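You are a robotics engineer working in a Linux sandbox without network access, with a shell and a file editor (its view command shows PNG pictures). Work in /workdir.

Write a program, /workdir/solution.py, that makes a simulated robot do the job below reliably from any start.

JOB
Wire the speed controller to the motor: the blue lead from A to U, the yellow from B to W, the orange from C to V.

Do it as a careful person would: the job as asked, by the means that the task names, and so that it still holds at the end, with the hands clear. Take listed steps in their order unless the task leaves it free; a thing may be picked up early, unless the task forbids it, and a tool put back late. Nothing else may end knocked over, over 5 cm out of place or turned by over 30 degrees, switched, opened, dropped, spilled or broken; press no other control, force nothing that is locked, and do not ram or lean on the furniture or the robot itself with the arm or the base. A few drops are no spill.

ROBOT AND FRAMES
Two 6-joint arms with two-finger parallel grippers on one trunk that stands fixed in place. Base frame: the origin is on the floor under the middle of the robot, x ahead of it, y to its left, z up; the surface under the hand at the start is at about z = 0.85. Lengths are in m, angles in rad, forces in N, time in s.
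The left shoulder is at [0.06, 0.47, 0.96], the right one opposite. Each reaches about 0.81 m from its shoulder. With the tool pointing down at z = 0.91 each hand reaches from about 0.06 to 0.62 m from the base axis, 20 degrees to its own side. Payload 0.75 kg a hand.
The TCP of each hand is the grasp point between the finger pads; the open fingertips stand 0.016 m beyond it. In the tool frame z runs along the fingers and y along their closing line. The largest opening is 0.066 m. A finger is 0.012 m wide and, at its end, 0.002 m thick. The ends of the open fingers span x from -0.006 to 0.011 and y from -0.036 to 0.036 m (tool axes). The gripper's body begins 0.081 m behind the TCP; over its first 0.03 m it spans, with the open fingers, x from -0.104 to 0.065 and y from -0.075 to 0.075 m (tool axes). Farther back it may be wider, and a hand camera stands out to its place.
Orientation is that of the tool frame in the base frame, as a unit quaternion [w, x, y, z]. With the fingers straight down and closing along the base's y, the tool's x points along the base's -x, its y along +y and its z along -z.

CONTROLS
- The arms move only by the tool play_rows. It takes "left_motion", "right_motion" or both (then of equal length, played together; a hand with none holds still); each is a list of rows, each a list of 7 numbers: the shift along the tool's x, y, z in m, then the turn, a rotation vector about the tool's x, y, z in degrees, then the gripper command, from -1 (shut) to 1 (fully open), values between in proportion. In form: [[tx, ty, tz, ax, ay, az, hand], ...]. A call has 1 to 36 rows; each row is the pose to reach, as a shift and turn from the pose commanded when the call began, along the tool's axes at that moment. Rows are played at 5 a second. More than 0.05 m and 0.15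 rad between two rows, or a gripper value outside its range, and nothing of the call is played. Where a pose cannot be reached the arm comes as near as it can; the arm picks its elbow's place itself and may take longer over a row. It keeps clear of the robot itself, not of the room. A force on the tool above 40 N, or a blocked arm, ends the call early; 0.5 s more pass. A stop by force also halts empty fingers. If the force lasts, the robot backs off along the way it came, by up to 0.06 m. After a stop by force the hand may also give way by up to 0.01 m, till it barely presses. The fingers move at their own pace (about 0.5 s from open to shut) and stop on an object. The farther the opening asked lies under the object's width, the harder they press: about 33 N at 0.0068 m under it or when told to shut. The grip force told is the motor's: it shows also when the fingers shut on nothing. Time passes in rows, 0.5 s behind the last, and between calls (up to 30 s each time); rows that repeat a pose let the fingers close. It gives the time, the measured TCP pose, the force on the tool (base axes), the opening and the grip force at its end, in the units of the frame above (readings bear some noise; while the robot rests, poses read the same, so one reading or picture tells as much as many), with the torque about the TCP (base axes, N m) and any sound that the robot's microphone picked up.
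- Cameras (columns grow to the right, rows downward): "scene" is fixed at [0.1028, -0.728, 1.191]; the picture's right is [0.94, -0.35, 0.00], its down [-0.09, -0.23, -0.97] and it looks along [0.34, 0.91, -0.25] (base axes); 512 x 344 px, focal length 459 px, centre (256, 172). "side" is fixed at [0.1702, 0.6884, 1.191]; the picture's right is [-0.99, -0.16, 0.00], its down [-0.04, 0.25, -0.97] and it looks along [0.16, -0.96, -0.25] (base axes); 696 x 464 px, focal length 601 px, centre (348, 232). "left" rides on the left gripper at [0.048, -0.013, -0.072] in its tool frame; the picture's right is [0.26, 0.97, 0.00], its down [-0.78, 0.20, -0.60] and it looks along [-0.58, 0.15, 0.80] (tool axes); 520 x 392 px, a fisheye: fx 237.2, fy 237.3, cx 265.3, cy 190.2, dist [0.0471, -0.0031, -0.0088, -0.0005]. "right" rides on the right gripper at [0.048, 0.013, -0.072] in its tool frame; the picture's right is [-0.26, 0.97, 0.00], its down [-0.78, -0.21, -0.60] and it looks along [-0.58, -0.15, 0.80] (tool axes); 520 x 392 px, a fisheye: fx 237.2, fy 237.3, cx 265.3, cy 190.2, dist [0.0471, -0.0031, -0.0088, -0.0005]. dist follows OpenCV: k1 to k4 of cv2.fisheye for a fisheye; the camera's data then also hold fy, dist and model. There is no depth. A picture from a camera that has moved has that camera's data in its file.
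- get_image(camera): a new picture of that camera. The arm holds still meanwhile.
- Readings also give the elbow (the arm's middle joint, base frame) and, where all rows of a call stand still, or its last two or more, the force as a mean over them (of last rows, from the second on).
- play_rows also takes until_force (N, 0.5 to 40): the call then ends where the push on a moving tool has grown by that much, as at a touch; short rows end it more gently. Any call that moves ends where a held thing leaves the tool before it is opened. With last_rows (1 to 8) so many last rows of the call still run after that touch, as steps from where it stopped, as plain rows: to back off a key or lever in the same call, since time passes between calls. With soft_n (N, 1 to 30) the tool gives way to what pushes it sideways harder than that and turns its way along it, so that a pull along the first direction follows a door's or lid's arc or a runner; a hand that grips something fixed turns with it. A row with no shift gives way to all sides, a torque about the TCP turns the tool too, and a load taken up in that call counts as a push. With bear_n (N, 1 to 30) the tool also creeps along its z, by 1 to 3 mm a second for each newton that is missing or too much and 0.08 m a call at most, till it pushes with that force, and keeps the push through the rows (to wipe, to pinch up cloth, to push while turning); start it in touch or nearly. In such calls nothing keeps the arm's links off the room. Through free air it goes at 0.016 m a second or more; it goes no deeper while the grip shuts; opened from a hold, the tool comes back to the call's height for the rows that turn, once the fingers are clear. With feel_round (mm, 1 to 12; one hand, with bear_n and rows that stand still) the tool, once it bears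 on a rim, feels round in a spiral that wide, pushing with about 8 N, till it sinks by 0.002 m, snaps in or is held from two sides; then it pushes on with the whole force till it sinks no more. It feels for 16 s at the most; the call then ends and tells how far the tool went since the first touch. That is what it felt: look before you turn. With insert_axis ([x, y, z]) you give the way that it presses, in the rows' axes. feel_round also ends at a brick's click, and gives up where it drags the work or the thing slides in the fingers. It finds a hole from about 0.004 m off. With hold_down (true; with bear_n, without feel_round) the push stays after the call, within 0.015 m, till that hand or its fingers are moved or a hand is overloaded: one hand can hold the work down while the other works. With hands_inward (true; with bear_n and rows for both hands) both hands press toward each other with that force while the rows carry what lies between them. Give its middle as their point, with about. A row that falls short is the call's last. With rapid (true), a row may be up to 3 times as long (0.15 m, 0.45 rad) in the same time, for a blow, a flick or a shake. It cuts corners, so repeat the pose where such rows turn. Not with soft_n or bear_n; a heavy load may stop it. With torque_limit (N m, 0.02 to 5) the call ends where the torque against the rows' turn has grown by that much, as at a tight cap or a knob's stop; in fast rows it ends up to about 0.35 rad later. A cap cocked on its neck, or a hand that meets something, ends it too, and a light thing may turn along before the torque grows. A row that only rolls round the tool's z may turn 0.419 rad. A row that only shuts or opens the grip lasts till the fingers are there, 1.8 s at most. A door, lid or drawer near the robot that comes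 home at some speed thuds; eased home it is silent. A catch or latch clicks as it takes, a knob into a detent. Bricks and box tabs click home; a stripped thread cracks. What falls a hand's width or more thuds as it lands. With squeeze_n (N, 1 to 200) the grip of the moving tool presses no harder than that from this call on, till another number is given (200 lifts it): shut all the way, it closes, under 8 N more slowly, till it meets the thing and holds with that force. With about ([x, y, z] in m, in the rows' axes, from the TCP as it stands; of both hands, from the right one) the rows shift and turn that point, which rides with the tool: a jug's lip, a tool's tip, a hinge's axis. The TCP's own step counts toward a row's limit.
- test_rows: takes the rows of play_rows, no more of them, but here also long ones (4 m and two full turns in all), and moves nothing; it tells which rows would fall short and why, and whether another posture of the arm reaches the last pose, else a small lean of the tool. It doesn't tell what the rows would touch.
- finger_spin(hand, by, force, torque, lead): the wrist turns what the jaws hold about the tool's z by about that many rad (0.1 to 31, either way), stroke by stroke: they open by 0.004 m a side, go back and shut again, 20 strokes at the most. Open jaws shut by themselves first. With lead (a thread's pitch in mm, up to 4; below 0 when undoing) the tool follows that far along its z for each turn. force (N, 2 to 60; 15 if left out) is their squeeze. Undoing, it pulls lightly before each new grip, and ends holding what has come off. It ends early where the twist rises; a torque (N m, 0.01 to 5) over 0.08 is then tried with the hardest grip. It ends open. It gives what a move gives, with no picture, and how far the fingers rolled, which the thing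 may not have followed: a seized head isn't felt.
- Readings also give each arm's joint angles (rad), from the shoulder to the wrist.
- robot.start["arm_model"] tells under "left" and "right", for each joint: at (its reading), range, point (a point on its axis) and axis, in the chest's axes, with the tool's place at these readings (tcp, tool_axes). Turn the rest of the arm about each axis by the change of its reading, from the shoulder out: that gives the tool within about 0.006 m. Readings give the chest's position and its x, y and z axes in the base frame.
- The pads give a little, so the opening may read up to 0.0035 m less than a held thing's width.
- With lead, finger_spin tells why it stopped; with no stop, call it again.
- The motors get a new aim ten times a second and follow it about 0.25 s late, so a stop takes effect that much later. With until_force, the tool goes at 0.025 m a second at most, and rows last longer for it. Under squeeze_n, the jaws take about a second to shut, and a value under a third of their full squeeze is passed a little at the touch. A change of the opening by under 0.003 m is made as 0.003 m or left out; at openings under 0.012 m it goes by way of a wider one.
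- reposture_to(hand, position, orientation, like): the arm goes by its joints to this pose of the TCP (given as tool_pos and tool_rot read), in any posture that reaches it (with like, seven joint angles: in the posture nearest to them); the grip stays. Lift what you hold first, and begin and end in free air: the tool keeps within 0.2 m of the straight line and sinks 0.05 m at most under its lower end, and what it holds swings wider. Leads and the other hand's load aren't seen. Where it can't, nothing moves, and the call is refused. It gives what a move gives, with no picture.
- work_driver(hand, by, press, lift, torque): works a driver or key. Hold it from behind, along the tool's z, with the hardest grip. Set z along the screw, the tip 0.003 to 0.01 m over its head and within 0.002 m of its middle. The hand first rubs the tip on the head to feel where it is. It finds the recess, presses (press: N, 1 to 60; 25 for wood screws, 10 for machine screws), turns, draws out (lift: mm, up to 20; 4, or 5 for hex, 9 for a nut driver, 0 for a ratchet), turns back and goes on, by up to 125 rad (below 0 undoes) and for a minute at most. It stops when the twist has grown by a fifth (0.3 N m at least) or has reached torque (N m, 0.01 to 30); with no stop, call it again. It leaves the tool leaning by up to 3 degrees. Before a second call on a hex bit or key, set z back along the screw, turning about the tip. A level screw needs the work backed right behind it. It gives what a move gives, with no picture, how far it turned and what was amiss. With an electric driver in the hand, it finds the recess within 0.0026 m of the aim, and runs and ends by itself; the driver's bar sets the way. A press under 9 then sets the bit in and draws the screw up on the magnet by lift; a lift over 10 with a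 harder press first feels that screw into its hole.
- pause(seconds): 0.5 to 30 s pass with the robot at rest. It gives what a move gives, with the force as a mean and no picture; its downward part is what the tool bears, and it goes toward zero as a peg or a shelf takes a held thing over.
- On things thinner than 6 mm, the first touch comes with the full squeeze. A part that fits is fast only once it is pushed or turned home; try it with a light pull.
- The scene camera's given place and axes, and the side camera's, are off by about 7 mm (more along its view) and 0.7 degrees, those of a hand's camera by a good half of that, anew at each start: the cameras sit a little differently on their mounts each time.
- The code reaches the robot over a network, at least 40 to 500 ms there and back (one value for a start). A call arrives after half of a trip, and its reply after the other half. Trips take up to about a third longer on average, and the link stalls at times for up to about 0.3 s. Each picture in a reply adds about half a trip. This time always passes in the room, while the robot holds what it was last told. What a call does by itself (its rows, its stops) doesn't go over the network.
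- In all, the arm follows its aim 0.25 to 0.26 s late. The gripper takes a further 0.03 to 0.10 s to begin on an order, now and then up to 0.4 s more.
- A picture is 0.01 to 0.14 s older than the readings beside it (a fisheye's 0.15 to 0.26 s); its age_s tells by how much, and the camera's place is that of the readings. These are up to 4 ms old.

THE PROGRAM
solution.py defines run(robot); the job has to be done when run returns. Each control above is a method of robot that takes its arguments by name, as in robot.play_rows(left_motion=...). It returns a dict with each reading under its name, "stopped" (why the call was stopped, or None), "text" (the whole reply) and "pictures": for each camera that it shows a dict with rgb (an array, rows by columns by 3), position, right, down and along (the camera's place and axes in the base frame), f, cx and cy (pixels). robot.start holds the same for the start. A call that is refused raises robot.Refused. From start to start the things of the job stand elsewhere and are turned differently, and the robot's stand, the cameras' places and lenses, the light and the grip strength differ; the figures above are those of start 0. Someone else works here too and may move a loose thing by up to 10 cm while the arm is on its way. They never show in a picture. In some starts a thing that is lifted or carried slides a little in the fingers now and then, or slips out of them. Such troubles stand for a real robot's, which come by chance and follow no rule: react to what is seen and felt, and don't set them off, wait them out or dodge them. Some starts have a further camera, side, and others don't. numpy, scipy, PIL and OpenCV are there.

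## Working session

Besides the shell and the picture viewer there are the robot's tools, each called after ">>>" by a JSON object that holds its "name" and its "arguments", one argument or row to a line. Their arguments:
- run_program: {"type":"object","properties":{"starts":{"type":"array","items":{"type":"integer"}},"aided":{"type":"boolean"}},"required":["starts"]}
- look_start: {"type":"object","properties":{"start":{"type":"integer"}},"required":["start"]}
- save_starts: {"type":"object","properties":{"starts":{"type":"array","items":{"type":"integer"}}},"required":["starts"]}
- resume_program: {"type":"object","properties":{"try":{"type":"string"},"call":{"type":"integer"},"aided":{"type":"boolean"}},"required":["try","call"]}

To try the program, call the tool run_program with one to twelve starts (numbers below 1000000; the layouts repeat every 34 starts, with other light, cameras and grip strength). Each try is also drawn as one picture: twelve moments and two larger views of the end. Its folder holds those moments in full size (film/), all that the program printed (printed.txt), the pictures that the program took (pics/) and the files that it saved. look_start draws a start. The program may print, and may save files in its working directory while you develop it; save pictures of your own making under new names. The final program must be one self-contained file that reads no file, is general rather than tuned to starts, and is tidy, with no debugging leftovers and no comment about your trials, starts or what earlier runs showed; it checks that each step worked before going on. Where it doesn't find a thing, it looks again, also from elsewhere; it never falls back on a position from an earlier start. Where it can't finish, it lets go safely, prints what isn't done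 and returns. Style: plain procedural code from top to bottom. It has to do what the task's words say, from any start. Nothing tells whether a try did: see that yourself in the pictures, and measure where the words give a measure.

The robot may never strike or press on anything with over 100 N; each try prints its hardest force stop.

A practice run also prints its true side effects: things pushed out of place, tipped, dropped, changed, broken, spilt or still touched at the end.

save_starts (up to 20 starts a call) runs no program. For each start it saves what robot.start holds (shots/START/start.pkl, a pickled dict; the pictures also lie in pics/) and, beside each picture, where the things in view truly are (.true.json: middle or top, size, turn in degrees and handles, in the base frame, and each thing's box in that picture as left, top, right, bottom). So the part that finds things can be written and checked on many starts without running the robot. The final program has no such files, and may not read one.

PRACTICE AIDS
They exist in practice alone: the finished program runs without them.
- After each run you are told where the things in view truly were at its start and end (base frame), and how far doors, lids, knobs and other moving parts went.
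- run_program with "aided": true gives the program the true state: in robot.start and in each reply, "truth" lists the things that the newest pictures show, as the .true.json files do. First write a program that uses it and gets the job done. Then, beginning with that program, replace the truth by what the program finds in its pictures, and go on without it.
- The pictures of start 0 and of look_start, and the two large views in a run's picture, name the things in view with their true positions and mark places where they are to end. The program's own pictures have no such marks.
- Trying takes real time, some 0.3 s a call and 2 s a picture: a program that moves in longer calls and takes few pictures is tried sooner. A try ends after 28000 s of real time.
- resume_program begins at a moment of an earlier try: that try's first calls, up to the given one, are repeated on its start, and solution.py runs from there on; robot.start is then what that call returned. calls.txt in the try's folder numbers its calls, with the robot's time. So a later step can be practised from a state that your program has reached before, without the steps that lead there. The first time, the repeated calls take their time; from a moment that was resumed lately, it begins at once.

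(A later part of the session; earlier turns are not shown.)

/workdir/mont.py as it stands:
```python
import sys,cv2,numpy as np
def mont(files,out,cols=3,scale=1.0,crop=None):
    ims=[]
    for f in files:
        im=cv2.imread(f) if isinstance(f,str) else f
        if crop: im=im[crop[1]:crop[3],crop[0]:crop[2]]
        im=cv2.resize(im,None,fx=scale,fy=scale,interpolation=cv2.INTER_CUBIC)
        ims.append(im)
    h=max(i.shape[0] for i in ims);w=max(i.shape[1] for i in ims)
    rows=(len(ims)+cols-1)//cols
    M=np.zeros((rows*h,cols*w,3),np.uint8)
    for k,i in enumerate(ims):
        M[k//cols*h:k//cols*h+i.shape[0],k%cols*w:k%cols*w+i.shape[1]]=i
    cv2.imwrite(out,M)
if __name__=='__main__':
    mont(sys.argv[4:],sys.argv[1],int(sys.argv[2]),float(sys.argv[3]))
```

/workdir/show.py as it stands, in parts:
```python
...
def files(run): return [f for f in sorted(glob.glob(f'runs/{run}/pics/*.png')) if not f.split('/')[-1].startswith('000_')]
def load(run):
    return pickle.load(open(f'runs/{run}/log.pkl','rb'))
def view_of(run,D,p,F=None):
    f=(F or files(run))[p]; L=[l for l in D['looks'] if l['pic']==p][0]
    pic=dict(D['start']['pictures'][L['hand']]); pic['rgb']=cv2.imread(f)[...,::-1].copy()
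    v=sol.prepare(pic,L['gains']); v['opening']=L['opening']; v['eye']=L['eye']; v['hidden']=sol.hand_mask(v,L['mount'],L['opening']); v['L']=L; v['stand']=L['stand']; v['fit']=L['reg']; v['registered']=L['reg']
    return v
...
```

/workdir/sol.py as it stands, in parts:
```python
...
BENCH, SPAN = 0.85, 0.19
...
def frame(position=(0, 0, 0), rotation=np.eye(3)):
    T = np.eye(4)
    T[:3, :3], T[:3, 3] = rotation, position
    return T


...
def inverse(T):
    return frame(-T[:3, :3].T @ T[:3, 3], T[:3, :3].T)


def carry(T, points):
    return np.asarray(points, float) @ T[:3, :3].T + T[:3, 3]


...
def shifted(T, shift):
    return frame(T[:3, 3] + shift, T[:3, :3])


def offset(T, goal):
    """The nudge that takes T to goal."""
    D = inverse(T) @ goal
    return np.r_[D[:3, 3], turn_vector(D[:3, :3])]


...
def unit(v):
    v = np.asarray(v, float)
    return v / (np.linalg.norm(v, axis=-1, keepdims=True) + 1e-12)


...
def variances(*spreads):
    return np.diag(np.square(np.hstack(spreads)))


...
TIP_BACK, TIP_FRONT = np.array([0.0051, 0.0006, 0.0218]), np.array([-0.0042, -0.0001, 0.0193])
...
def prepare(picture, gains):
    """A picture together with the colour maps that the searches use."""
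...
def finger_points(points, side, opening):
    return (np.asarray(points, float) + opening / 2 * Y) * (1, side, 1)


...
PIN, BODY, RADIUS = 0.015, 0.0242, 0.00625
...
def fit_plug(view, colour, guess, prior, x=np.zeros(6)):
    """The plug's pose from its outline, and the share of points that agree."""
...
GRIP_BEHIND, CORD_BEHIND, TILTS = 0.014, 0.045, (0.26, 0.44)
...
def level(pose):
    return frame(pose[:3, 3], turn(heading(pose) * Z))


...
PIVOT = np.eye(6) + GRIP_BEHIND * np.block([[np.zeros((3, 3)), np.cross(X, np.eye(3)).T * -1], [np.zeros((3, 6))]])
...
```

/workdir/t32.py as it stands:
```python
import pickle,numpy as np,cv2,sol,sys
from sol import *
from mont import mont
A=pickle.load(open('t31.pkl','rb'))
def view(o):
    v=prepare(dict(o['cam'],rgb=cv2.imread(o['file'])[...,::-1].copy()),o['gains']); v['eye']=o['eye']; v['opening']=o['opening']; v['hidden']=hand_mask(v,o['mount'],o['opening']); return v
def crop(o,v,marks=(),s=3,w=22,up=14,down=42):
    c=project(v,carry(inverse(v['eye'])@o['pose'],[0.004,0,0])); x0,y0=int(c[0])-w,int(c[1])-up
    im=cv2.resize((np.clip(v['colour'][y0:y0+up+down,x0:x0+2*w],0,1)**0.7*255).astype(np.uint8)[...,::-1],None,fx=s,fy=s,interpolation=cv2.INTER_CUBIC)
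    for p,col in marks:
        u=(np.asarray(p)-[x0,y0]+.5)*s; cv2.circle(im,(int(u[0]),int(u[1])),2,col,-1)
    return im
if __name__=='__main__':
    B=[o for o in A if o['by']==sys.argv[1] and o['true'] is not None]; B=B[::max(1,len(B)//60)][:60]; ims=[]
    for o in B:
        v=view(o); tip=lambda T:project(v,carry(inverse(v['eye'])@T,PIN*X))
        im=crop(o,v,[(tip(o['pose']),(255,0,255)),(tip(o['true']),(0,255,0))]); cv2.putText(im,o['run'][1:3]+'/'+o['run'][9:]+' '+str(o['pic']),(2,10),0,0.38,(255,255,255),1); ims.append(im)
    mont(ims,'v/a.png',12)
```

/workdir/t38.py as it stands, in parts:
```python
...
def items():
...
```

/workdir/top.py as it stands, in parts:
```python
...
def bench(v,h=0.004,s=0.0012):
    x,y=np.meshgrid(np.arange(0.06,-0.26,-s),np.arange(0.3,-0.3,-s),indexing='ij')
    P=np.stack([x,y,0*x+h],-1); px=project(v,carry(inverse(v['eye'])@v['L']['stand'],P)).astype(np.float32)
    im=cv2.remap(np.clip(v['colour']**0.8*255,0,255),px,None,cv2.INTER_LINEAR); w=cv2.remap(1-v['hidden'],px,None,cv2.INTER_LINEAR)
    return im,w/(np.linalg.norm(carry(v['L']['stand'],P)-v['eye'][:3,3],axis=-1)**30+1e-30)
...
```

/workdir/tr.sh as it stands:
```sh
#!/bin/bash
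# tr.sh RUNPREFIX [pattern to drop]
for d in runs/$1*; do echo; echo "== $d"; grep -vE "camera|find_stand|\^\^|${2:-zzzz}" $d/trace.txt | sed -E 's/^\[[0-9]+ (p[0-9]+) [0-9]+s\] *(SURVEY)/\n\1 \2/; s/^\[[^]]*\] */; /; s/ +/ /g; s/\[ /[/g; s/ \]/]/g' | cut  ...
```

```bash
cd /workdir && python3 br.py 022_start9; python3 br.py 022_start11
```

```text
022_start9 |p8 l(-59,-88,5) >(-67,1) |p15 r(-69,-158,-30) U ~-2 {pitched 0.58 0.0106 pitch -0.10} +1 |p27 l(-54,15,-3) A {pitched 0.94 0.011 pitch 0.11} ~-2 {pitched 0.98 0.0108 pitch 0.16} +2 |p39 l(-76,109,-21) >(-128,31) |p46 l(-112,135,24) B ~{pitched 0.9 0.0106 pitch 0.11} ~{pitched 0.85 0.0106 pitch 0.14} {pitched 0.9 0.0106 pitch 0.15} ~-2 {not held 0.79 0.0106 pitch 0.21} {NOT INSIDE} {pitched 0.81 0.0108 pitch 0.13} {pitched 0.81 0.0108 pitch 0.15} {pitched 0.9 0.0106 pitch 0.18} ~-2 {not held 0.83 0.0106 pitch 0.22} {NOT INSIDE} {pitched 0.9 0.0108 pitch 0.16} {pitched 0.94 0.0108 pitch 0.17} {pitched 0.9 0.0108 pitch 0.16} ~{not held 0.77 0.0106 pitch 0.23} >(-110,138) {NOT SEATED} |p70 l(-108,133,15) B ~{pitched 0.96 0.0106 pitch 0.11} ~{pitched 0.9 0.0106 pitch 0.13} {pitched 0.88 0.0106 pitch 0.13} ~-2 {not held 0.94 0.0106 pitch 0.21} {NOT INSIDE} {pitched 0.92 0.0108 pitch 0.14} {pitched 0.98 0.0108 pitch 0.14} {pitched 0.98 0.0108 pitch 0.14} ~-2 {NOT INSIDE} ~-2 {NOT INSIDE} {not held 0.73 0.0106 pitch -0.23} >(-99,127) {!! play_rows stopped in row 3 (left hand): the held thing left the tool; the commanded pos} {move failed left (-37,97,94 -171d) rise} {NOT SEATED} {gap B 6.6 close} |p95  {'B': np.float64(0.006607285691343945)} {SHOVE B} +1 |p101 r(-97,-5,-22) W ~-2 {NOT INSIDE} ~-2 +1 |p117 {DRAW OUT (-32,44,7 -18d)} {shut on 0.0031} |p122 {DRAW OUT (-61,-45,7 -9d)} {shut on 0.0018} |p127 r(-91,-43,-6) V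 ~-2 +2 {gap V 1.8 close} |p140 l(-111,84,60) Traceback (most recent call last): TimeoutError END 1001s real 1822 cpu 78
022_start11 |p8 l(-115,-90,5) >(-78,6) |p15 r(-109,-185,-44) {unreg r 0.22/27 s5} {pitched 1.0 0.0106 pitch 0.13} U ~-2 +1 |p26 l(-67,27,10) A ~-2 +2 |p38 {DRAW OUT (-54,133,8 14d)} {shut on 0.0019} |p43 l(-87,124,10) {pitched 0.77 0.0106 pitch 0.10} >(-127,30) |p50 l(-123,151,31) B ~{pitched 0.96 0.0106 pitch 0.11} ~{pitched 0.96 0.0106 pitch 0.14} {pitched 0.98 0.0106 pitch 0.14} ~-2 {not held 0.94 0.0106 pitch 0.19} {NOT INSIDE} {pitched 0.96 0.0106 pitch 0.13} {pitched 1.0 0.0106 pitch 0.15} {not held 1.0 0.0106 pitch 0.18} >(-125,147) {!! play_rows stopped in row 5 (left hand): the held thing left the tool; the commanded pos} {move failed left (-140,139,95 -152d) carry_to} {NOT SEATED} {unreg l 0.34/145 s12} {STAND JUMP [-13.9 6.9 10.2]} {gap B 9.0 close} |p70  {'B': np.float64(0.008995296227624572)} {SHOVE B} {shut on 0.0048} +2 |p76 r(-94,-3,-24) {PICK FAILED} |p84 r(-101,-13,-29) W ~-2 +2 |p97 {DRAW OUT (-24,34,5 -20d)} {shut on 0.0016} |p102 {DRAW OUT (-56,-54,7 -8d)} {shut on 0.0013} |p108 l(-109,75,12) C {pitched 0.94 0.0106 pitch 0.13} ~-2 {not held 1.0 0.0106 pitch 0.20} {NOT INSIDE} {pitched 0.98 0.0106 pitch 0.14} {pitched 0.96 0.0106 pitch 0.14} {not held 0.98 0.0106 pitch 0.20} >(-132,74) {NOT SEATED} |p123 l(-124,74,13) C ~{pitched 0.88 0.0106 pitch 0.11} ~{pitched 0.88 0.0106 pitch 0.15} {not held 0.85 0.0106 pitch 0.20} >(-128,74) {NOT SEATED} |p138 l(-125,73,12) C {pitched 0.94 0.0106 pitch 0.11} ~-2 {pitched 0.98 0.0106 pitch 0.14} +3 {!! play_rows None None ['right hand out of reach, approached as far as the arm can: row 3 } {!! play_rows None None ['right hand out of reach, approached as far as the arm can: row 1 } {move failed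 right (2,-72,184 -105d) release_stand} |p150 r(-92,-64,-35) Traceback (most recent call last): TimeoutError END 1003s real 1804 cpu 104
```

```bash
cd /workdir && cat t35.py; ./tr.sh 022_start9 zzzz 160 | sed -n 1,9p
```

```text
from t32 import *
import time
np.set_printoptions(precision=1,suppress=True,linewidth=200)
pitch=lambda T:np.degrees(np.arcsin(T[2,0]))
data=[]
for o in A:
    tool=o['eye']@inverse(o['mount'])
    if o['by']=='pick': taken=inverse(tool)@o['pose']
    if o['true'] is None or o['by']=='pick' or pitch(o['true'])>40: continue
    v=view(o); v={k:v[k] for k in ('colour','hidden','eye','f','fy','cx','cy','dist',o['col'])}
    data.append((o,v,tool@taken))
    if len(data)>=230: break
def report(name,res):
    E=np.array([(pitch(o['true'])-pitch(p),*(carry(o['true'],PIN*X)-carry(p,PIN*X))*1000,sh,o['hand']=='left',pitch(o['true'])-pitch(o['pose'])) for (o,v,g),(p,sh) in zip(data,res)])
    big=E[:,6]>8
    for nm,m in (('L',(E[:,5]>0)&~big),('R',(E[:,5]==0)&~big),('big',big)):
        print(f"{name:22s}{nm:4s}{m.sum():4d} med",np.median(E[m,:5],0),'sd',E[m,:4].std(0),'maxz %.1f'%np.abs(E[m,3]-np.median(E[~big,3])).max())
    return E
def outline(rear,cone_end):
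    def f(eye):
        facing, distance = np.arctan2(eye[2], eye[1]), np.hypot(eye[1], eye[2])
        ring = lambda angle: np.array([0, np.cos(facing + angle), np.sin(facing + angle)])
        rows = []
        for side in (-1, 1):
            for x0, r0, x1, r1, count in ((0, RADIUS, -BODY, RADIUS, 12), (-BODY, CONE_WIDE, -BODY - CONE, CONE_NARROW, 4)):
                grazing = ring(side * np.arccos(np.clip((r0 + (r1 - r0) / (x1 - x0) * (eye[0] - x0)) / distance, -1, 1)))
                a, b = x0 * X + r0 * grazing, x1 * X + r1 * grazing
                rows += [(*p, *unit(b - a), *grazing) for p in between(a, b, count, 0.35 if x0 else 0.06, 0.92)]
            for x, outward, angles in ((0, X, (0.1, 0.3, 0.5, 0.7, 0.9, 1.1)), (cone_end, -X, rear)):
                for angle in angles:
                    angle = side * (np.pi - angle if (eye[0] - x) * outward[0] > 0 else angle)
                    rows.append((*(x * X + RADIUS * ring(angle)), *ring(angle + np.pi / 2), *outward))
        return np.split(np.array(rows), 3, 1)
    return f
def multi(sd,starts,depth=0.00015):
    prior=PIVOT@variances(0.004,0.0004,depth,1e-4,sd,0.006)@PIVOT.T
    res=[]
    for o,v,g in data:
        fits=[fit_plug(v,o['col'],g,prior,PIVOT@[-0.003*t,0,0,0,-t,0]) for t in starts]
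        res.append(max(fits,key=lambda f:f[1]))
    return res
if __name__=='__main__':
    report('logged',[(o['pose'],o['share']) for o,v,g in data])
    for sd in (0.05,0.2): report(f'sd{sd}',multi(sd,(0,0.2,0.4)))
    sol.plug_outline=outline((0.8,0.9,1.0,1.1,1.2),-BODY)
    for sd in (0.05,0.2): report(f'more rear sd{sd}',multi(sd,(0,0.2,0.4)))

== runs/022_start9

p8 SURVEY stand [447.1 32.7 4.3]; blue (-59,-88,8 5d) (-49,-184,8 4d); pick l (-59,-88,8 5d) (0.44, 0.0) run-up 0; set down (-67,1,6 -0d)
p15 SURVEY stand [446.1 34.9 17.9]; blue (-69,0,8 3d) (-69,-158,7 -30d); pick r (-69,-158,7 -30d) (0.26, 0.0) run-up 0; insert U 0.22 (0.04, -1.3, 0.44, 0.0); press True [9.1 -3.8 31.7] [11.3 38.4 58.7]; tip [2.5 2.3 -1.9] [3.4 0.5 -0.2] sh 0.65 31 [-6.4 -6.2 -0.8]; push False 6.1F-6,-1,0 10.6F-12,-4,-3 helper [-0. -0.1 -0.]; pitched 0.58 0.0106 pitch -0.10; push True 2.7F-15,-4,0 helper [-0.1 0.1 -0.1]; seated
p27 SURVEY U stand [446.1 28.8 15.7]; blue (-54,15,8 -3d); pick l (-54,15,8 -3d) (0.26, 0.0) run-up 0; insert A -0.22 (0.04, 1.3, 0.6, 0.0); press True [12.5 9.9 25.8] [12.1 42.5 60.]; pitched 0.94 0.011 pitch 0.11; tip [3.8 0.7 1.9] [5.4 0.3 0.6] sh 0.94 36 [-7.8 6. 0.4]; push False 5.9F-7,0,-6 8.2F-11,1,-5 helper [-0.4 -0.2 -0.]; pitched 0.98 0.0108 pitch 0.16; push True 3.8F-16,1,-6 7.8F-20,1,-6 helper [-0.5 0.1 0.1]; seated
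p39 SURVEY UA stand [442.8 27.1 9.3]; yellow (-41,198,7 -21d) (-76,109,8 -21d); pick l (-76,109,8 -21d) (0.26, 0.0) run-up 16; set down (-128,31,7 34d)
p46 SURVEY UA stand [444.6 25.7 7.8]; yellow (-112,135,8 24d) (-126,27,8 27d); pick l (-112,135,8 24d) (0.26, 0.0) run-up 0; insert B -0.1 (-0.04, 1.3, 0.26, 0.0); press True [9.5 6.4 22.9] [9.7 -39. 57.5]; tip [-1.8 -3.4 -2.7] [-0.3 -4.4 -3.3] sh 1.00 18 [-10.1 5.9 -0.9]; pitched 0.9 0.0106 pitch 0.11; tip [-1.3 -4. -3.2] [-0.4 -6. -5.1] sh 0.90 17 [-8.5 6.6 -0.3]; pitched 0.85 0.0106 pitch 0.14; pitched 0.9 0.0106 pitch 0.15; tip [3.5 0.8 2.1] [3.6 0.3 -0.4] sh 0.90 20 [-9.9 8.4 1.9]; push False 1.9F-11,4,-2 6.9F-10,0,-7 helper [-0.4 0.1 0.1]; not held 0.79 0.0106 pitch 0.21; NOT INSIDE; pitched 0.81 0.0108 pitch 0.13; pitched 0.81 0.0108 pitch 0.15; pitched 0.9 0.0106 pitch 0.18; tip [3.8 0.6 1.9] [3.6 -0.6 0.] sh 0.90 20 [-10.4 9.4 3.4]; push False 1.5F-11,5,-4 5.5F-10,1,-5 helper [-0.3 0.1 -0.]; not held 0.83 0.0106 pitch 0.22; NOT INSIDE; pitched 0.9 0.0108 pitch 0.16; pitched 0.94 0.0108 pitch 0.17; pitched 0.9 0.0108 pitch 0.16; tip [-1.9 -3.1 -4.8] [-1.4 -5. -6.5] sh 0.90 19 [-9. 6.1 -0.8]; not held 0.77 0.0106 pitch 0.23; set down (-110,138,8 23d); NOT SEATED
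p70 SURVEY UA stand [444.2 25.7 13.5]; yellow (-108,133,8 15d) (-112,7,8 -1d); pick l (-108,133,8 15d) (0.26, 0.0) run-up 0; insert B -0.35 (0.04, 0.87, 0.6, 0.5); press True [12.8 9.5 27.1] [10.3 42.8 60.1]; tip [-1.4 -2.6 -2.7] [-1.4 -3. -4.1] sh 0.94 45 [-7.7 5.3 -1.1]; pitched 0.96 0.0106 pitch 0.11; tip [-0.9 -2.7 -4.] [-1.4 -4. -6.1] sh 0.96 44 [-9.7 4.9 -0.8]; pitched 0.9 0.0106 pitch 0.13; pitched 0.88 0.0106 pitch 0.13; tip [3.8 0.7 1.9] [2.6 0.4 -0.4] sh 0.88 49 [-10.6 9.7 2.5]; push False 3.0F-7,-1,-6 7.1F-10,-2,-6 helper [-0.4 0. 0.2]; not held 0.94 0.0106 pitch 0.21; NOT INSIDE; pitched 0.92 0.0108 pitch 0.14; pitched 0.98 0.0108 pitch 0.14; pitched 0.98 0.0108 pitch 0.14; tip [7.5 0.9 1.6] [8.2 -0.3 -0.3] sh 0.98 51 [-3.6 3.7 0.4]; push False 0.4F-7,-1,-5 1.4F-9,0,-4 helper [0. 0.1 0.]; NOT INSIDE; tip [6.8 0.6 1.2] [9.2 -0.7 -0.2] sh 0.92 51 [-4.8 4.5 7.1]; push False 1.4F-4,-2,-1 2.2F-9,-1,-2 helper [-0. 0.2 0.]; NOT INSIDE; not held 0.73 0.0106 pitch -0.23; set down (-99,127,3 14d); !! play_rows stopped in row 3 (left hand): the held thing left the tool; the commanded pose is now the measured one None []; move failed left (-37,97,94 -171d) rise; NOT SEATED; gap B 6.6 close
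```

```bash
cd /workdir && cat t32.py; cat > t43.py <<'EOF'
"""per-look held pitch: t43.py RUN p0 p1"""
import sys,pickle,numpy as np
from sol import *
np.set_printoptions(precision=1,suppress=True,linewidth=200)
D=pickle.load(open(f'runs/{sys.argv[1]}/log.pkl','rb'))
pitch=lambda T:np.degrees(np.arcsin(T[2,0]))
for L in D['looks']:
    if not int(sys.argv[2])<=L['pic']<=int(sys.argv[3]) or not L['fits'] or L['opening']>0.014: continue
    col,pose,sh=max(L['fits'],key=lambda f:f[2])
    ts=[t for t in L['truth'] or [] if t['name']==col+' plug']
    if not ts: continue
    t=min(ts,key=lambda t:np.linalg.norm(np.array(t['centre'])-pose[:3,3]))
    tool=L['eye']@inverse(L['mount'])
    held=inverse(tool)@pose
    tilt=np.degrees(np.arcsin(tool[:3,2]@unit(pose[:3,0]*[1,1,0])))
    print(L['pic'],L['by'],L['hand'][0],col,'est %.1f true %.1f tool tilt %.1f'%(pitch(pose),t['tilt']-90,tilt),'held pos',held[:3,3]*1000,'held pitch %.1f'%np.degrees(np.arcsin(held[2,0])),'sh %.2f'%sh,L['opening'])
EOF
python3 t43.py 022_start9 8 95
```

```text
import pickle,numpy as np,cv2,sol,sys
from sol import *
from mont import mont
A=pickle.load(open('t31.pkl','rb'))
def view(o):
    v=prepare(dict(o['cam'],rgb=cv2.imread(o['file'])[...,::-1].copy()),o['gains']); v['eye']=o['eye']; v['opening']=o['opening']; v['hidden']=hand_mask(v,o['mount'],o['opening']); return v
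def crop(o,v,marks=(),s=3,w=22,up=14,down=42):
    c=project(v,carry(inverse(v['eye'])@o['pose'],[0.004,0,0])); x0,y0=int(c[0])-w,int(c[1])-up
    im=cv2.resize((np.clip(v['colour'][y0:y0+up+down,x0:x0+2*w],0,1)**0.7*255).astype(np.uint8)[...,::-1],None,fx=s,fy=s,interpolation=cv2.INTER_CUBIC)
    for p,col in marks:
        u=(np.asarray(p)-[x0,y0]+.5)*s; cv2.circle(im,(int(u[0]),int(u[1])),2,col,-1)
    return im
if __name__=='__main__':
    B=[o for o in A if o['by']==sys.argv[1] and o['true'] is not None]; B=B[::max(1,len(B)//60)][:60]; ims=[]
    for o in B:
        v=view(o); tip=lambda T:project(v,carry(inverse(v['eye'])@T,PIN*X))
        im=crop(o,v,[(tip(o['pose']),(255,0,255)),(tip(o['true']),(0,255,0))]); cv2.putText(im,o['run'][1:3]+'/'+o['run'][9:]+' '+str(o['pic']),(2,10),0,0.38,(255,255,255),1); ims.append(im)
    mont(ims,'v/a.png',12)
13 pick l blue est -3.4 true 0.0 tool tilt 25.3 held pos [-10.3   0.5  23.1] held pitch 28.7 sh 0.69 0.0106
20 pick r blue est 2.3 true 0.0 tool tilt 15.2 held pos [-13.4  -0.4  19.7] held pitch 12.9 sh 1.00 0.0108
21 insert r blue est -6.0 true -4.0 tool tilt 11.7 held pos [-12.8   0.1  20.8] held pitch 17.6 sh 0.92 0.0108
23 enter r blue est -0.5 true 2.0 tool tilt 17.2 held pos [-12.6  -0.1  20.8] held pitch 17.7 sh 0.71 0.0106
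24 enter r blue est -0.6 true 2.0 tool tilt 17.7 held pos [-12.4  -0.   20.9] held pitch 18.3 sh 0.65 0.0106
25 push_home r blue est -2.4 true -1.0 tool tilt 18.8 held pos [-11.6   0.1  21.4] held pitch 21.2 sh 0.58 0.0106
32 pick l blue est 1.9 true 0.0 tool tilt 14.8 held pos [-13.7   0.8  19.9] held pitch 12.9 sh 0.88 0.011
33 insert l blue est -1.6 true -2.0 tool tilt 12.8 held pos [-13.7   0.6  20.2] held pitch 14.4 sh 0.88 0.011
35 enter l blue est 2.4 true -1.0 tool tilt 14.3 held pos [-14.    0.5  19.6] held pitch 12.0 sh 0.90 0.011
36 enter l blue est 3.2 true -1.0 tool tilt 11.9 held pos [-14.    0.5  18.8] held pitch 8.8 sh 0.94 0.011
37 push_home l blue est 3.5 true -1.0 tool tilt 9.1 held pos [-13.4   0.4  17.9] held pitch 5.7 sh 0.98 0.0108
44 pick l yellow est 3.7 true 0.0 tool tilt 15.5 held pos [-13.2   0.4  19.4] held pitch 11.9 sh 1.00 0.0108
51 pick l yellow est 1.8 true 0.0 tool tilt 15.1 held pos [-13.    0.6  19.7] held pitch 13.3 sh 0.65 0.0106
52 insert l yellow est -1.4 true -2.0 tool tilt 13.2 held pos [-12.3   0.6  19.9] held pitch 14.7 sh 0.96 0.0106
54 enter l yellow est 2.3 true -1.0 tool tilt 14.6 held pos [-12.6   0.5  19.3] held pitch 12.2 sh 0.92 0.0106
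55 enter l yellow est -1.3 true -3.0 tool tilt 11.8 held pos [-12.4   0.5  19.5] held pitch 13.1 sh 1.00 0.0106
56 enter l yellow est 2.8 true -2.0 tool tilt 13.0 held pos [-13.1   0.6  20. ] held pitch 10.1 sh 0.92 0.0106
57 enter l yellow est 1.1 true -5.0 tool tilt 9.9 held pos [-13.2   0.6  19.7] held pitch 8.8 sh 0.90 0.0106
58 enter l yellow est 1.8 true -7.0 tool tilt 8.7 held pos [-13.6   0.7  20.1] held pitch 6.9 sh 0.85 0.0106
59 enter l yellow est 0.1 true -8.0 tool tilt 6.9 held pos [-13.7   0.7  20.1] held pitch 6.7 sh 0.90 0.0106
60 push_home l yellow est 4.5 true -3.0 tool tilt 7.5 held pos [-13.1   0.7  18.9] held pitch 3.0 sh 0.79 0.0106
61 seat l yellow est 0.3 true -5.0 tool tilt 7.9 held pos [-13.7   0.7  20.3] held pitch 7.5 sh 0.81 0.0108
62 enter l yellow est 1.4 true -5.0 tool tilt 7.7 held pos [-13.8   0.7  20. ] held pitch 6.3 sh 0.81 0.0108
63 enter l yellow est 1.2 true -7.0 tool tilt 6.1 held pos [-13.7   0.7  19.6] held pitch 4.9 sh 0.90 0.0106
64 push_home l yellow est 3.5 true -3.0 tool tilt 6.0 held pos [-13.2   0.6  18.8] held pitch 2.5 sh 0.83 0.0106
65 seat l yellow est 0.0 true -5.0 tool tilt 5.9 held pos [-13.9   0.7  19.9] held pitch 5.8 sh 0.90 0.0108
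66 enter l yellow est 0.4 true -5.0 tool tilt 6.0 held pos [-13.8   0.7  19.8] held pitch 5.6 sh 0.94 0.0108
67 enter l yellow est -0.9 true -6.0 tool tilt 4.9 held pos [-13.4   0.6  19.8] held pitch 5.9 sh 0.90 0.0108
68 enter l yellow est 4.1 true -5.0 tool tilt 5.8 held pos [-14.4   0.8  20.2] held pitch 1.7 sh 0.77 0.0106
75 pick l yellow est 1.6 true 0.0 tool tilt 15.2 held pos [-12.6   0.5  19.7] held pitch 13.7 sh 0.60 0.0106
76 insert l yellow est 0.8 true -2.0 tool tilt 13.7 held pos [-12.3   0.5  19.4] held pitch 12.9 sh 1.00 0.0106
78 enter l yellow est 2.2 true -3.0 tool tilt 12.8 held pos [-12.6   0.4  18.9] held pitch 10.7 sh 0.92 0.0106
79 enter l yellow est -0.8 true -5.0 tool tilt 10.5 held pos [-12.6   0.4  19.1] held pitch 11.2 sh 0.94 0.0106
80 enter l yellow est 0.7 true -5.0 tool tilt 10.9 held pos [-12.9   0.6  19.8] held pitch 10.3 sh 0.94 0.0106
81 enter l yellow est 0.8 true -5.0 tool tilt 10.0 held pos [-13.    0.5  19.5] held pitch 9.3 sh 0.96 0.0106
82 enter l yellow est 1.4 true -6.0 tool tilt 9.2 held pos [-13.4   0.6  19.8] held pitch 7.9 sh 0.90 0.0106
83 enter l yellow est 0.1 true -8.0 tool tilt 7.9 held pos [-13.4   0.6  19.8] held pitch 7.8 sh 0.90 0.0106
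84 push_home l yellow est 4.9 true -2.0 tool tilt 7.9 held pos [-12.5   0.5  18.4] held pitch 3.3 sh 0.94 0.0106
85 seat l yellow est 3.5 true -2.0 tool tilt 10.5 held pos [-12.7   0.5  19.5] held pitch 7.2 sh 0.92 0.0108
86 enter l yellow est 1.4 true -2.0 tool tilt 8.6 held pos [-14.1   0.3  19.9] held pitch 7.3 sh 0.98 0.0108
87 enter l yellow est 0.4 true -3.0 tool tilt 7.6 held pos [-14.1   0.3  19.9] held pitch 7.2 sh 0.98 0.0108
88 seat l yellow est -1.0 true -2.0 tool tilt 9.2 held pos [-13.4   0.2  20.5] held pitch 10.1 sh 0.96 0.0108
89 enter l yellow est -2.2 true -2.0 tool tilt 12.5 held pos [-13.7   0.1  21.7] held pitch 14.6 sh 0.98 0.0108
90 enter l yellow est 2.1 true 2.0 tool tilt 14.9 held pos [-13.8   0.1  21.4] held pitch 13.0 sh 0.92 0.0108
91 seat l yellow est -2.7 true -2.0 tool tilt 15.4 held pos [-13.1   0.   22.4] held pitch 17.9 sh 0.94 0.0108
92 enter l yellow est -9.3 true -2.0 tool tilt 19.6 held pos [-13.7  -0.9  25.3] held pitch 28.3 sh 0.73 0.0106
```

```bash
cd /workdir && cat t31.py; ls runs/022_start9/pics | head -5; ls runs | tail -30
```

```text
"""dataset of held views -> t31.pkl"""
import glob,pickle,numpy as np,cv2,sol,show,os
from sol import *
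out=[]
for d in sorted(glob.glob('runs/01[4-9]*')):
    run=d[5:]
    if not os.path.exists(d+'/log.pkl'): continue
    D=show.load(run); F=show.files(run); last=None
    for L in D['looks']:
        if L.get('by') not in ('enter','insert','pick','seat') or not L['fits'] or not 0.008<L['opening']<0.014: continue
        col,pose,share=L['fits'][-1]
        pic={k:v for k,v in D['start']['pictures'][L['hand']].items() if k!='rgb'}
        true=None
        if L['truth']:
            P=[t for t in L['truth'] if t['name']==col+' plug']; st=[t for t in L['truth'] if t['name']=='motor test stand']
            if P and st:
                t=min(P,key=lambda t:np.linalg.norm(np.array(t['centre'])-pose[:3,3])); st=st[0]
                S=frame(np.array(st['centre'])*[1,1,0]+[0,0,0.85],turn(np.radians(st['yaw']+90)*Z))@frame(-0.032*X)
                R=turn(np.radians(t['yaw']+90)*Z)@turn(-np.radians(t['tilt']-90)*Y)
                true=L['stand']@inverse(S)@frame(np.array(t['centre'])+0.0093*R[:,0],R)
        out.append(dict(run=run,pic=L['pic'],file=F[L['pic']],cam=pic,col=col,pose=pose,share=share,true=true,by=L['by'],hand=L['hand'],eye=L['eye'],stand=L['stand'],mount=L['mount'],gains=L['gains'],opening=L['opening'],call=L['call']))
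pickle.dump(out,open('t31.pkl','wb')); print(len(out),sum(o['true'] is not None for o in out))
import collections; print(collections.Counter((o['by'],o['true'] is not None) for o in out))
000_left.json
000_left.png
000_right.json
000_right.png
000_scene.json
015_start20
015_start3
015_start7
016_start0
016_start20
016_start3
016_start7
017_start0
018_start0
018_start20
018_start3
018_start7
019_start12
019_start15
019_start16
019_start2
019_start20
019_start22
019_start25
019_start5
020_start22
021_start22
022_start1
022_start10
022_start11
022_start13
022_start4
022_start6
022_start8
022_start9
```

```bash
cd /workdir && cat show.py | head -30; cat > t44.py <<'EOF'
"""held views with their nominal grip -> t44.pkl"""
import glob,pickle,numpy as np,cv2,sol,show,os,sys
from sol import *
out=[]
pitch=lambda T:np.arcsin(T[2,0])
for d in sorted(glob.glob('runs/019*')+glob.glob('runs/022*')):
    run=d[5:]
    D=show.load(run); F=show.files(run); prev=None; taken=None
    for L in D['looks']:
        tool=L['eye']@inverse(L['mount'])
        if L['by']=='straddle' and L['fits']: prev=L; taken=None
        if L.get('by') not in ('enter','insert','pick','seat','push_home') or not L['fits'] or not 0.008<L['opening']<0.014: continue
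        if L['by']=='pick':
            t0=prev['eye']@inverse(prev['mount']); seen=prev['fits'][-1][1]
            th=min(carry(t0,finger_points(TIP_BACK,s,prev['opening']))[2] for s in (-1,1))-BENCH
            middle=carry(seen,-GRIP_BEHIND*X); ray=middle-prev['eye'][:3,3]
            plug=shifted(seen,ray/ray[2]*(BENCH+th+RADIUS-middle[2]))
            to_tool=inverse(t0); held=to_tool@level(plug)
            along,middle=unit(held[:3,0]*(1,0,1)),carry(to_tool@plug,-GRIP_BEHIND*X); middle-=held[:3,1]*middle[1]/held[1,1]
            taken=frame(middle+GRIP_BEHIND*along,np.array([along,Y,np.cross(along,Y)]).T)
        if taken is None: continue
        col,pose,share=max(L['fits'],key=lambda f:f[2])
        pic={k:v for k,v in D['start']['pictures'][L['hand']].items() if k!='rgb'}
        P=[t for t in L['truth'] or [] if t['name']==col+' plug']
        if not P: continue
        t=min(P,key=lambda t:np.linalg.norm(np.array(t['centre'])-pose[:3,3]))
        if np.linalg.norm(np.array(t['centre'])-pose[:3,3])>0.04: continue
        true=t['tilt']-90-np.degrees(pitch(tool@taken))
        o=dict(cam=pic,file=F[L['pic']],gains=L['gains'],eye=L['eye'],opening=L['opening'],mount=L['mount'])
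        v=prepare(dict(pic,rgb=cv2.imread(o['file'])[...,::-1].copy()),o['gains']); v['eye']=o['eye']; v['hidden']=np.zeros(v['pale'].shape,np.float32)
        g=tool@taken
        def fit(sd,starts):
            prior=PIVOT@variances(0.004,0.0004,0.00015,1e-4,sd,0.006)@PIVOT.T
            fits=[fit_plug(v,col,g,prior,PIVOT@[-0.003*t,0,0,0,-t,0]) for t in starts]
            p,s=max(fits,key=lambda f:f[1]); x=offset(g,p)
            return np.degrees(-x[4]),s,x[0]*1000
        out.append(dict(o,run=run,pic=L['pic'],by=L['by'],hand=L['hand'],col=col,true=true,taken=taken,tight=fit(0.02,(0,)),loose=fit(0.1,(0,0.15,0.35))))
    print(run,len(out),flush=True)
pickle.dump(out,open('t44.pkl','wb'))
EOF
time python3 t44.py | tail -1
cat > t45.py <<'EOF'
import pickle,numpy as np
A=pickle.load(open('t44.pkl','rb'))
T=np.array([(o['true'],*o['tight'],*o['loose']) for o in A])
ok=np.abs(T[:,0])<5
print(len(A),ok.sum(),'true sd',T[ok,0].std(),'mean',T[ok,0].mean())
for nm,k in (('tight',1),('loose',4)): print(nm,'err mean %.1f sd %.1f'%((T[ok,k]-T[ok,0]).mean(),(T[ok,k]-T[ok,0]).std()),np.percentile(T[ok,k],[0,1,5,50,95,99,100]).round(1),'share',np.percentile(T[ok,k+1],[0,1,5,50]).round(2))
print('gain',np.percentile(T[ok,5]-T[ok,2],[50,90,99,100]))
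for o,t in zip(A,T):
    if abs(t[0])>=5 or abs(t[4])>8: print(o['run'],o['pic'],o['by'],o['col'],'true %.0f tight %.0f %.2f x%.1f loose %.0f %.2f x%.1f'%tuple(t))
EOF
python3 t45.py
```

```text
"""show.py RUN p1 p2 ... [-c cols] [-s scale] [-z x0,y0,x1,y1] [-f]: program pictures by index, with fits drawn"""
import sys,glob,json,pickle,numpy as np,cv2,sol
from mont import mont
def files(run): return [f for f in sorted(glob.glob(f'runs/{run}/pics/*.png')) if not f.split('/')[-1].startswith('000_')]
def load(run):
    return pickle.load(open(f'runs/{run}/log.pkl','rb'))
def view_of(run,D,p,F=None):
    f=(F or files(run))[p]; L=[l for l in D['looks'] if l['pic']==p][0]
    pic=dict(D['start']['pictures'][L['hand']]); pic['rgb']=cv2.imread(f)[...,::-1].copy()
    v=sol.prepare(pic,L['gains']); v['opening']=L['opening']; v['eye']=L['eye']; v['hidden']=sol.hand_mask(v,L['mount'],L['opening']); v['L']=L; v['stand']=L['stand']; v['fit']=L['reg']; v['registered']=L['reg']
    return v
def draw(im,v,T,P,c,s):
    for u in sol.project(v,sol.carry(sol.inverse(v['eye'])@T,P)):
        if np.abs(u).max()<3000: cv2.circle(im,(int(((u[0]+.5)*s-.5)*8),int(((u[1]+.5)*s-.5)*8)),9,c,-1,cv2.LINE_AA,3)
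if __name__=='__main__':
    a=sys.argv[1:]; opt=lambda k,d:(a.pop(a.index(k)+1),a.remove(k))[0] if k in a else d
    cols=int(opt('-c',2)); s=float(opt('-s',1.3)); z=opt('-z',None); fits='-f' in a
    if fits: a.remove('-f')
    run=a[0]; D=load(run); F=files(run); ims=[]
    for p in map(int,a[1:]):
        im=cv2.resize(cv2.imread(F[p]),None,fx=s,fy=s,interpolation=cv2.INTER_CUBIC)
        if fits and any(l['pic']==p for l in D['looks']):
            v=view_of(run,D,p,F); L=v['L']
            for a_,b_,_,_ in sol.STAND_EDGES: draw(im,v,L['stand'],sol.between(a_,b_,8),(0,255,0),s)
            for col,pose,share in L['fits']:
                if share>0.3: draw(im,v,pose,sol.plug_outline(sol.carry(sol.inverse(pose),v['eye'][:3,3]))[0],(255,0,255),s)
        if z: x0,y0,x1,y1=[int(float(t)*s) for t in z.split(',')]; im=im[y0:y1,x0:x1].copy()
        cv2.putText(im,str(p),(4,18),0,0.6,(0,255,255),2); ims.append(im)
    mont(ims,'v/a.png',cols)
022_start9 590
590 528 true sd 1.5878571847956937 mean 0.05708922249513304
tight err mean 0.5 sd 1.5 [-2.4 -1.8 -1.   0.5  2.1  2.4  3. ] share [0.25 0.4  0.52 0.81]
loose err mean 1.5 sd 2.9 [-14.4  -6.   -3.3   1.4   6.7   8.7  14.3] share [0.35 0.45 0.54 0.81]
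gain [0.         0.0625     0.16666667 0.4375    ]
019_start15 118 pick orange true 7 tight 2 0.71 x-0.3 loose 12 0.85 x-2.0
019_start15 119 insert orange true 5 tight 2 0.71 x-0.2 loose 13 0.90 x-2.2
019_start15 121 enter orange true 6 tight 2 0.69 x0.8 loose 15 0.90 x-2.0
019_start15 122 enter orange true 6 tight 2 0.69 x0.6 loose 15 0.90 x-2.0
019_start15 130 insert orange true 24 tight 1 0.56 x3.0 loose 20 0.73 x-1.7
019_start15 132 enter orange true 23 tight 1 0.52 x-2.0 loose 21 0.65 x-2.2
019_start15 133 enter orange true 24 tight 0 0.50 x-2.0 loose 17 0.56 x-1.9
019_start15 134 seat orange true 68 tight 0 0.48 x-1.2 loose 0 0.48 x-1.2
019_start15 135 enter orange true 66 tight 1 0.52 x-0.3 loose 9 0.60 x-0.6
019_start15 136 enter orange true 66 tight 0 0.42 x-1.3 loose 5 0.50 x-1.9
019_start15 137 seat orange true 54 tight 1 0.44 x0.7 loose 18 0.56 x-4.0
019_start15 138 enter orange true 59 tight 0 0.38 x-0.8 loose 14 0.50 x-5.1
019_start15 139 enter orange true 60 tight 0 0.40 x-0.6 loose 13 0.44 x-2.9
019_start15 140 seat orange true 46 tight 0 0.52 x0.6 loose 2 0.50 x0.6
019_start15 141 enter orange true 50 tight -0 0.46 x-3.7 loose -13 0.60 x-1.4
019_start15 142 enter orange true 50 tight -0 0.48 x-3.6 loose -4 0.52 x-2.7
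019_start2 86 pick yellow true 6 tight 2 0.85 x-1.7 loose 9 0.94 x-2.8
019_start2 87 insert yellow true 6 tight 1 0.62 x-2.8 loose 4 0.69 x-3.0
019_start2 89 enter yellow true 6 tight 1 0.62 x-2.7 loose 3 0.62 x-2.9
019_start2 90 enter yellow true 6 tight 2 0.60 x-2.8 loose 6 0.62 x-3.1
019_start2 99 seat yellow true 6 tight 2 0.62 x-3.1 loose 5 0.67 x-3.5
019_start2 100 enter yellow true 6 tight 2 0.56 x-3.3 loose 4 0.58 x-3.5
019_start2 101 enter yellow true 6 tight 1 0.48 x-3.6 loose 6 0.60 x-3.6
019_start2 126 pick orange true 8 tight 1 0.58 x-0.9 loose 11 0.75 x-2.9
019_start2 127 insert orange true 9 tight 2 0.58 x-1.9 loose 8 0.75 x-2.9
019_start2 129 enter orange true 8 tight 2 0.62 x-1.5 loose 8 0.73 x-2.8
019_start2 130 enter orange true 9 tight 2 0.67 x-1.3 loose 9 0.73 x-2.9
019_start2 131 seat orange true 13 tight 1 0.56 x-0.7 loose 13 0.67 x-3.2
019_start2 132 enter orange true 13 tight 1 0.60 x-0.8 loose 12 0.71 x-3.2
019_start2 133 enter orange true 13 tight 1 0.62 x-0.8 loose 14 0.73 x-3.5
019_start2 134 seat orange true 16 tight 2 0.52 x-0.3 loose 17 0.69 x-3.8
019_start2 135 enter orange true 16 tight 1 0.50 x-0.1 loose 16 0.65 x-3.7
019_start2 136 enter orange true 17 tight 2 0.58 x-0.3 loose 16 0.71 x-3.7
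019_start2 137 seat orange true 21 tight 2 0.44 x-0.2 loose 18 0.62 x-3.8
019_start2 138 enter orange true 21 tight 2 0.48 x-0.1 loose 19 0.65 x-4.1
019_start2 139 enter orange true 21 tight 1 0.52 x0.7 loose 19 0.60 x-3.6
019_start2 140 seat orange true 27 tight 1 0.40 x-0.3 loose 22 0.62 x-4.6
019_start2 141 enter orange true 27 tight 1 0.38 x-0.1 loose 19 0.62 x-3.9
019_start2 142 enter orange true 27 tight 1 0.40 x0.6 loose 18 0.54 x-3.1
019_start2 143 seat orange true 64 tight -1 0.33 x1.6 loose -9 0.44 x1.8
019_start2 144 enter orange true 63 tight 1 0.38 x-2.6 loose -3 0.50 x-1.1
019_start2 145 enter orange true 63 tight 0 0.44 x4.3 loose 2 0.46 x3.8
019_start2 146 seat orange true 57 tight 0 0.46 x1.0 loose 3 0.48 x0.4
019_start22 85 pick yellow true -7 tight -2 0.79 x-1.7 loose -4 0.79 x-1.6
019_start22 95 pick yellow true -9 tight -2 0.77 x-6.0 loose -3 0.83 x-5.8
019_start22 96 insert yellow true -9 tight -1 0.60 x-5.4 loose -4 0.62 x-5.6
019_start22 121 pick yellow true -7 tight -1 0.79 x-0.5 loose -3 0.79 x-0.4
019_start22 140 enter orange true -7 tight -3 0.73 x-3.4 loose -6 0.79 x-3.3
019_start22 141 enter orange true -7 tight -1 0.65 x-3.0 loose -7 0.79 x-3.4
019_start22 142 enter orange true -7 tight -3 0.75 x-3.6 loose -6 0.81 x-3.5
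019_start22 143 enter orange true -8 tight -3 0.71 x-3.6 loose -5 0.77 x-3.5
019_start22 146 enter orange true -4 tight -0 0.50 x-3.7 loose 14 0.42 x0.1
022_start1 62 pick yellow true -0 tight 3 0.73 x1.8 loose 10 0.92 x0.4
022_start11 19 pick blue true 8 tight 2 0.83 x0.0 loose 8 1.00 x-1.1
022_start11 20 insert blue true 8 tight 2 0.92 x-1.1 loose 5 0.94 x-1.4
022_start11 22 enter blue true 8 tight 2 0.81 x-1.2 loose 6 0.92 x-1.5
022_start11 23 enter blue true 9 tight 2 0.85 x-1.0 loose 6 0.94 x-1.5
022_start11 24 push_home blue true 5 tight 1 0.71 x-1.3 loose 4 0.71 x-1.4
022_start11 118 push_home orange true 6 tight 2 0.83 x-0.4 loose 12 1.00 x-1.9
022_start11 119 seat orange true 4 tight 2 0.85 x-0.7 loose 8 0.98 x-1.5
022_start11 121 enter orange true 5 tight 2 0.83 x-0.0 loose 12 0.98 x-1.5
022_start11 148 push_home orange true 3 tight 2 0.79 x-1.0 loose 9 0.98 x-2.0
022_start4 102 push_home orange true 3 tight 2 0.81 x-0.1 loose 9 0.96 x-0.9
022_start6 67 seat yellow true -6 tight -1 0.62 x-1.2 loose -6 0.67 x-1.6
022_start6 68 enter yellow true -6 tight -1 0.62 x-1.4 loose -11 0.67 x-2.7
022_start6 114 enter orange true 0 tight 0 0.40 x-2.1 loose 11 0.42 x-3.8
022_start6 126 push_home orange true -3 tight -0 0.56 x-0.9 loose 8 0.48 x0.3
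022_start8 130 pick orange true -27 tight -0 0.12 x-3.5 loose 2 0.15 x-4.0
022_start9 37 push_home blue true 5 tight 2 0.81 x-0.7 loose 9 0.98 x-1.9
022_start9 60 push_home yellow true 4 tight 2 0.83 x-0.9 loose 8 1.00 x-1.7
022_start9 64 push_home yellow true 6 tight 2 0.83 x-0.7 loose 9 0.98 x-1.8
022_start9 84 push_home yellow true 5 tight 2 0.83 x-1.1 loose 9 1.00 x-2.1
022_start9 92 enter yellow true -5 tight -1 0.25 x-1.7 loose -14 0.69 x0.5
real	2m8.839s
user	2m7.994s
sys	0m0.477s
```

```bash
cd /workdir && cat top.py; python3 top.py 022_start8 0 3 4 6 7 10 12 14
```

```text
"""top.py RUN k1 k2 ...: bench maps (stand frame) of survey k; x up, y left"""
import sys,numpy as np,cv2,sol,show
from sol import *
from mont import mont
def bench(v,h=0.004,s=0.0012):
    x,y=np.meshgrid(np.arange(0.06,-0.26,-s),np.arange(0.3,-0.3,-s),indexing='ij')
    P=np.stack([x,y,0*x+h],-1); px=project(v,carry(inverse(v['eye'])@v['L']['stand'],P)).astype(np.float32)
    im=cv2.remap(np.clip(v['colour']**0.8*255,0,255),px,None,cv2.INTER_LINEAR); w=cv2.remap(1-v['hidden'],px,None,cv2.INTER_LINEAR)
    return im,w/(np.linalg.norm(carry(v['L']['stand'],P)-v['eye'][:3,3],axis=-1)**30+1e-30)
if __name__=='__main__':
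    ims=[]; cols=3
    for a in sys.argv[1:]:
        if 'start' in a: run=a; D=show.load(run); F=show.files(run); continue
        for k in (range(len(D['cells'])) if a=='all' else [int(a)]):
            call,col,idx,cell=D['cells'][k]
            parts=[bench(show.view_of(run,D,D['looks'][i]['pic'],F)) for i in idx]
            best=np.argmax([w for _,w in parts],0); im=np.zeros_like(parts[0][0])
            for j,(p,_) in enumerate(parts): im[best==j]=p[best==j]
            im=im[...,::-1].astype(np.uint8).copy(); cv2.putText(im,f"{run[4:]} #{k} {col} {''.join(cell['plugged'])}",(4,260),0,0.5,(255,255,255),1); ims.append(im)
    mont(ims,'v/a.png',cols)
```

View /workdir/v/a.png

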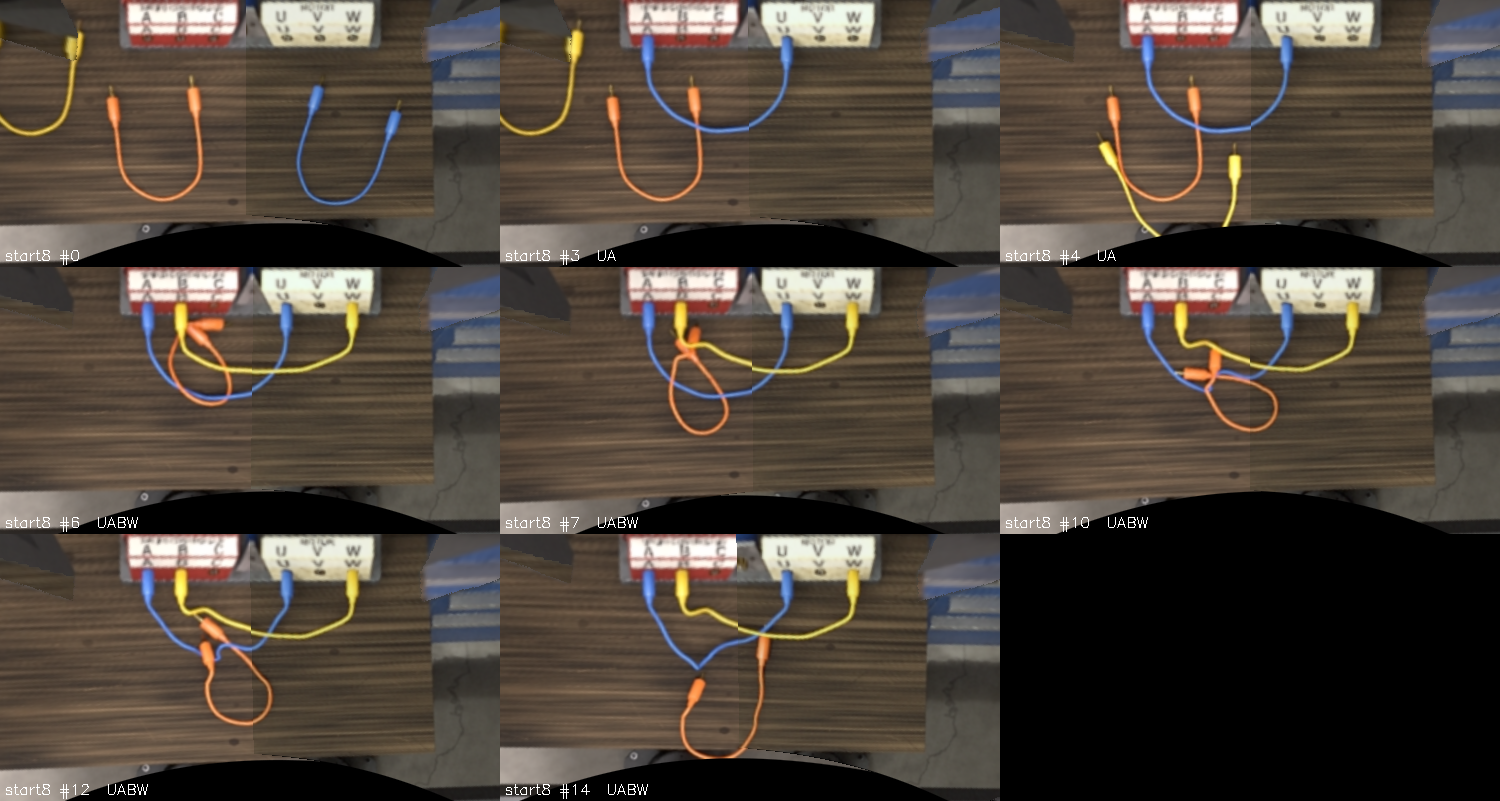

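```bash
cd /workdir && cat > top2.py <<'EOF'
"""top2.py STATE RUNPREFIX...: bench map at the first (or last, STATE-) survey with these sockets plugged"""
import sys,glob,numpy as np,cv2,show
from top import *
state=sys.argv[1]; ims=[]
for d in sorted(sum([glob.glob('runs/'+p+'*') for p in sys.argv[2:]],[])):
    run=d[5:]; D=show.load(run); F=show.files(run)
    ks=[k for k,c in enumerate(D['cells']) if set(c[3]['plugged'])==set(state.strip('-.'))]
    if not ks: continue
    k=ks[-1 if '-' in state else 0]; call,col,idx,cell=D['cells'][k]
    parts=[bench(show.view_of(run,D,D['looks'][i]['pic'],F),s=0.0016) for i in idx]
    best=np.argmax([w for _,w in parts],0); im=np.zeros_like(parts[0][0])
    for j,(p,_) in enumerate(parts): im[best==j]=p[best==j]
    im=im[...,::-1].astype(np.uint8).copy(); cv2.putText(im,f"{run[1:3]}/{run[9:]} #{k}",(4,194),0,0.5,(255,255,255),1); ims.append(im)
mont(ims,'v/a.png',4)
EOF
python3 top2.py UABW 018 019 022
```

```text
(no output)
```

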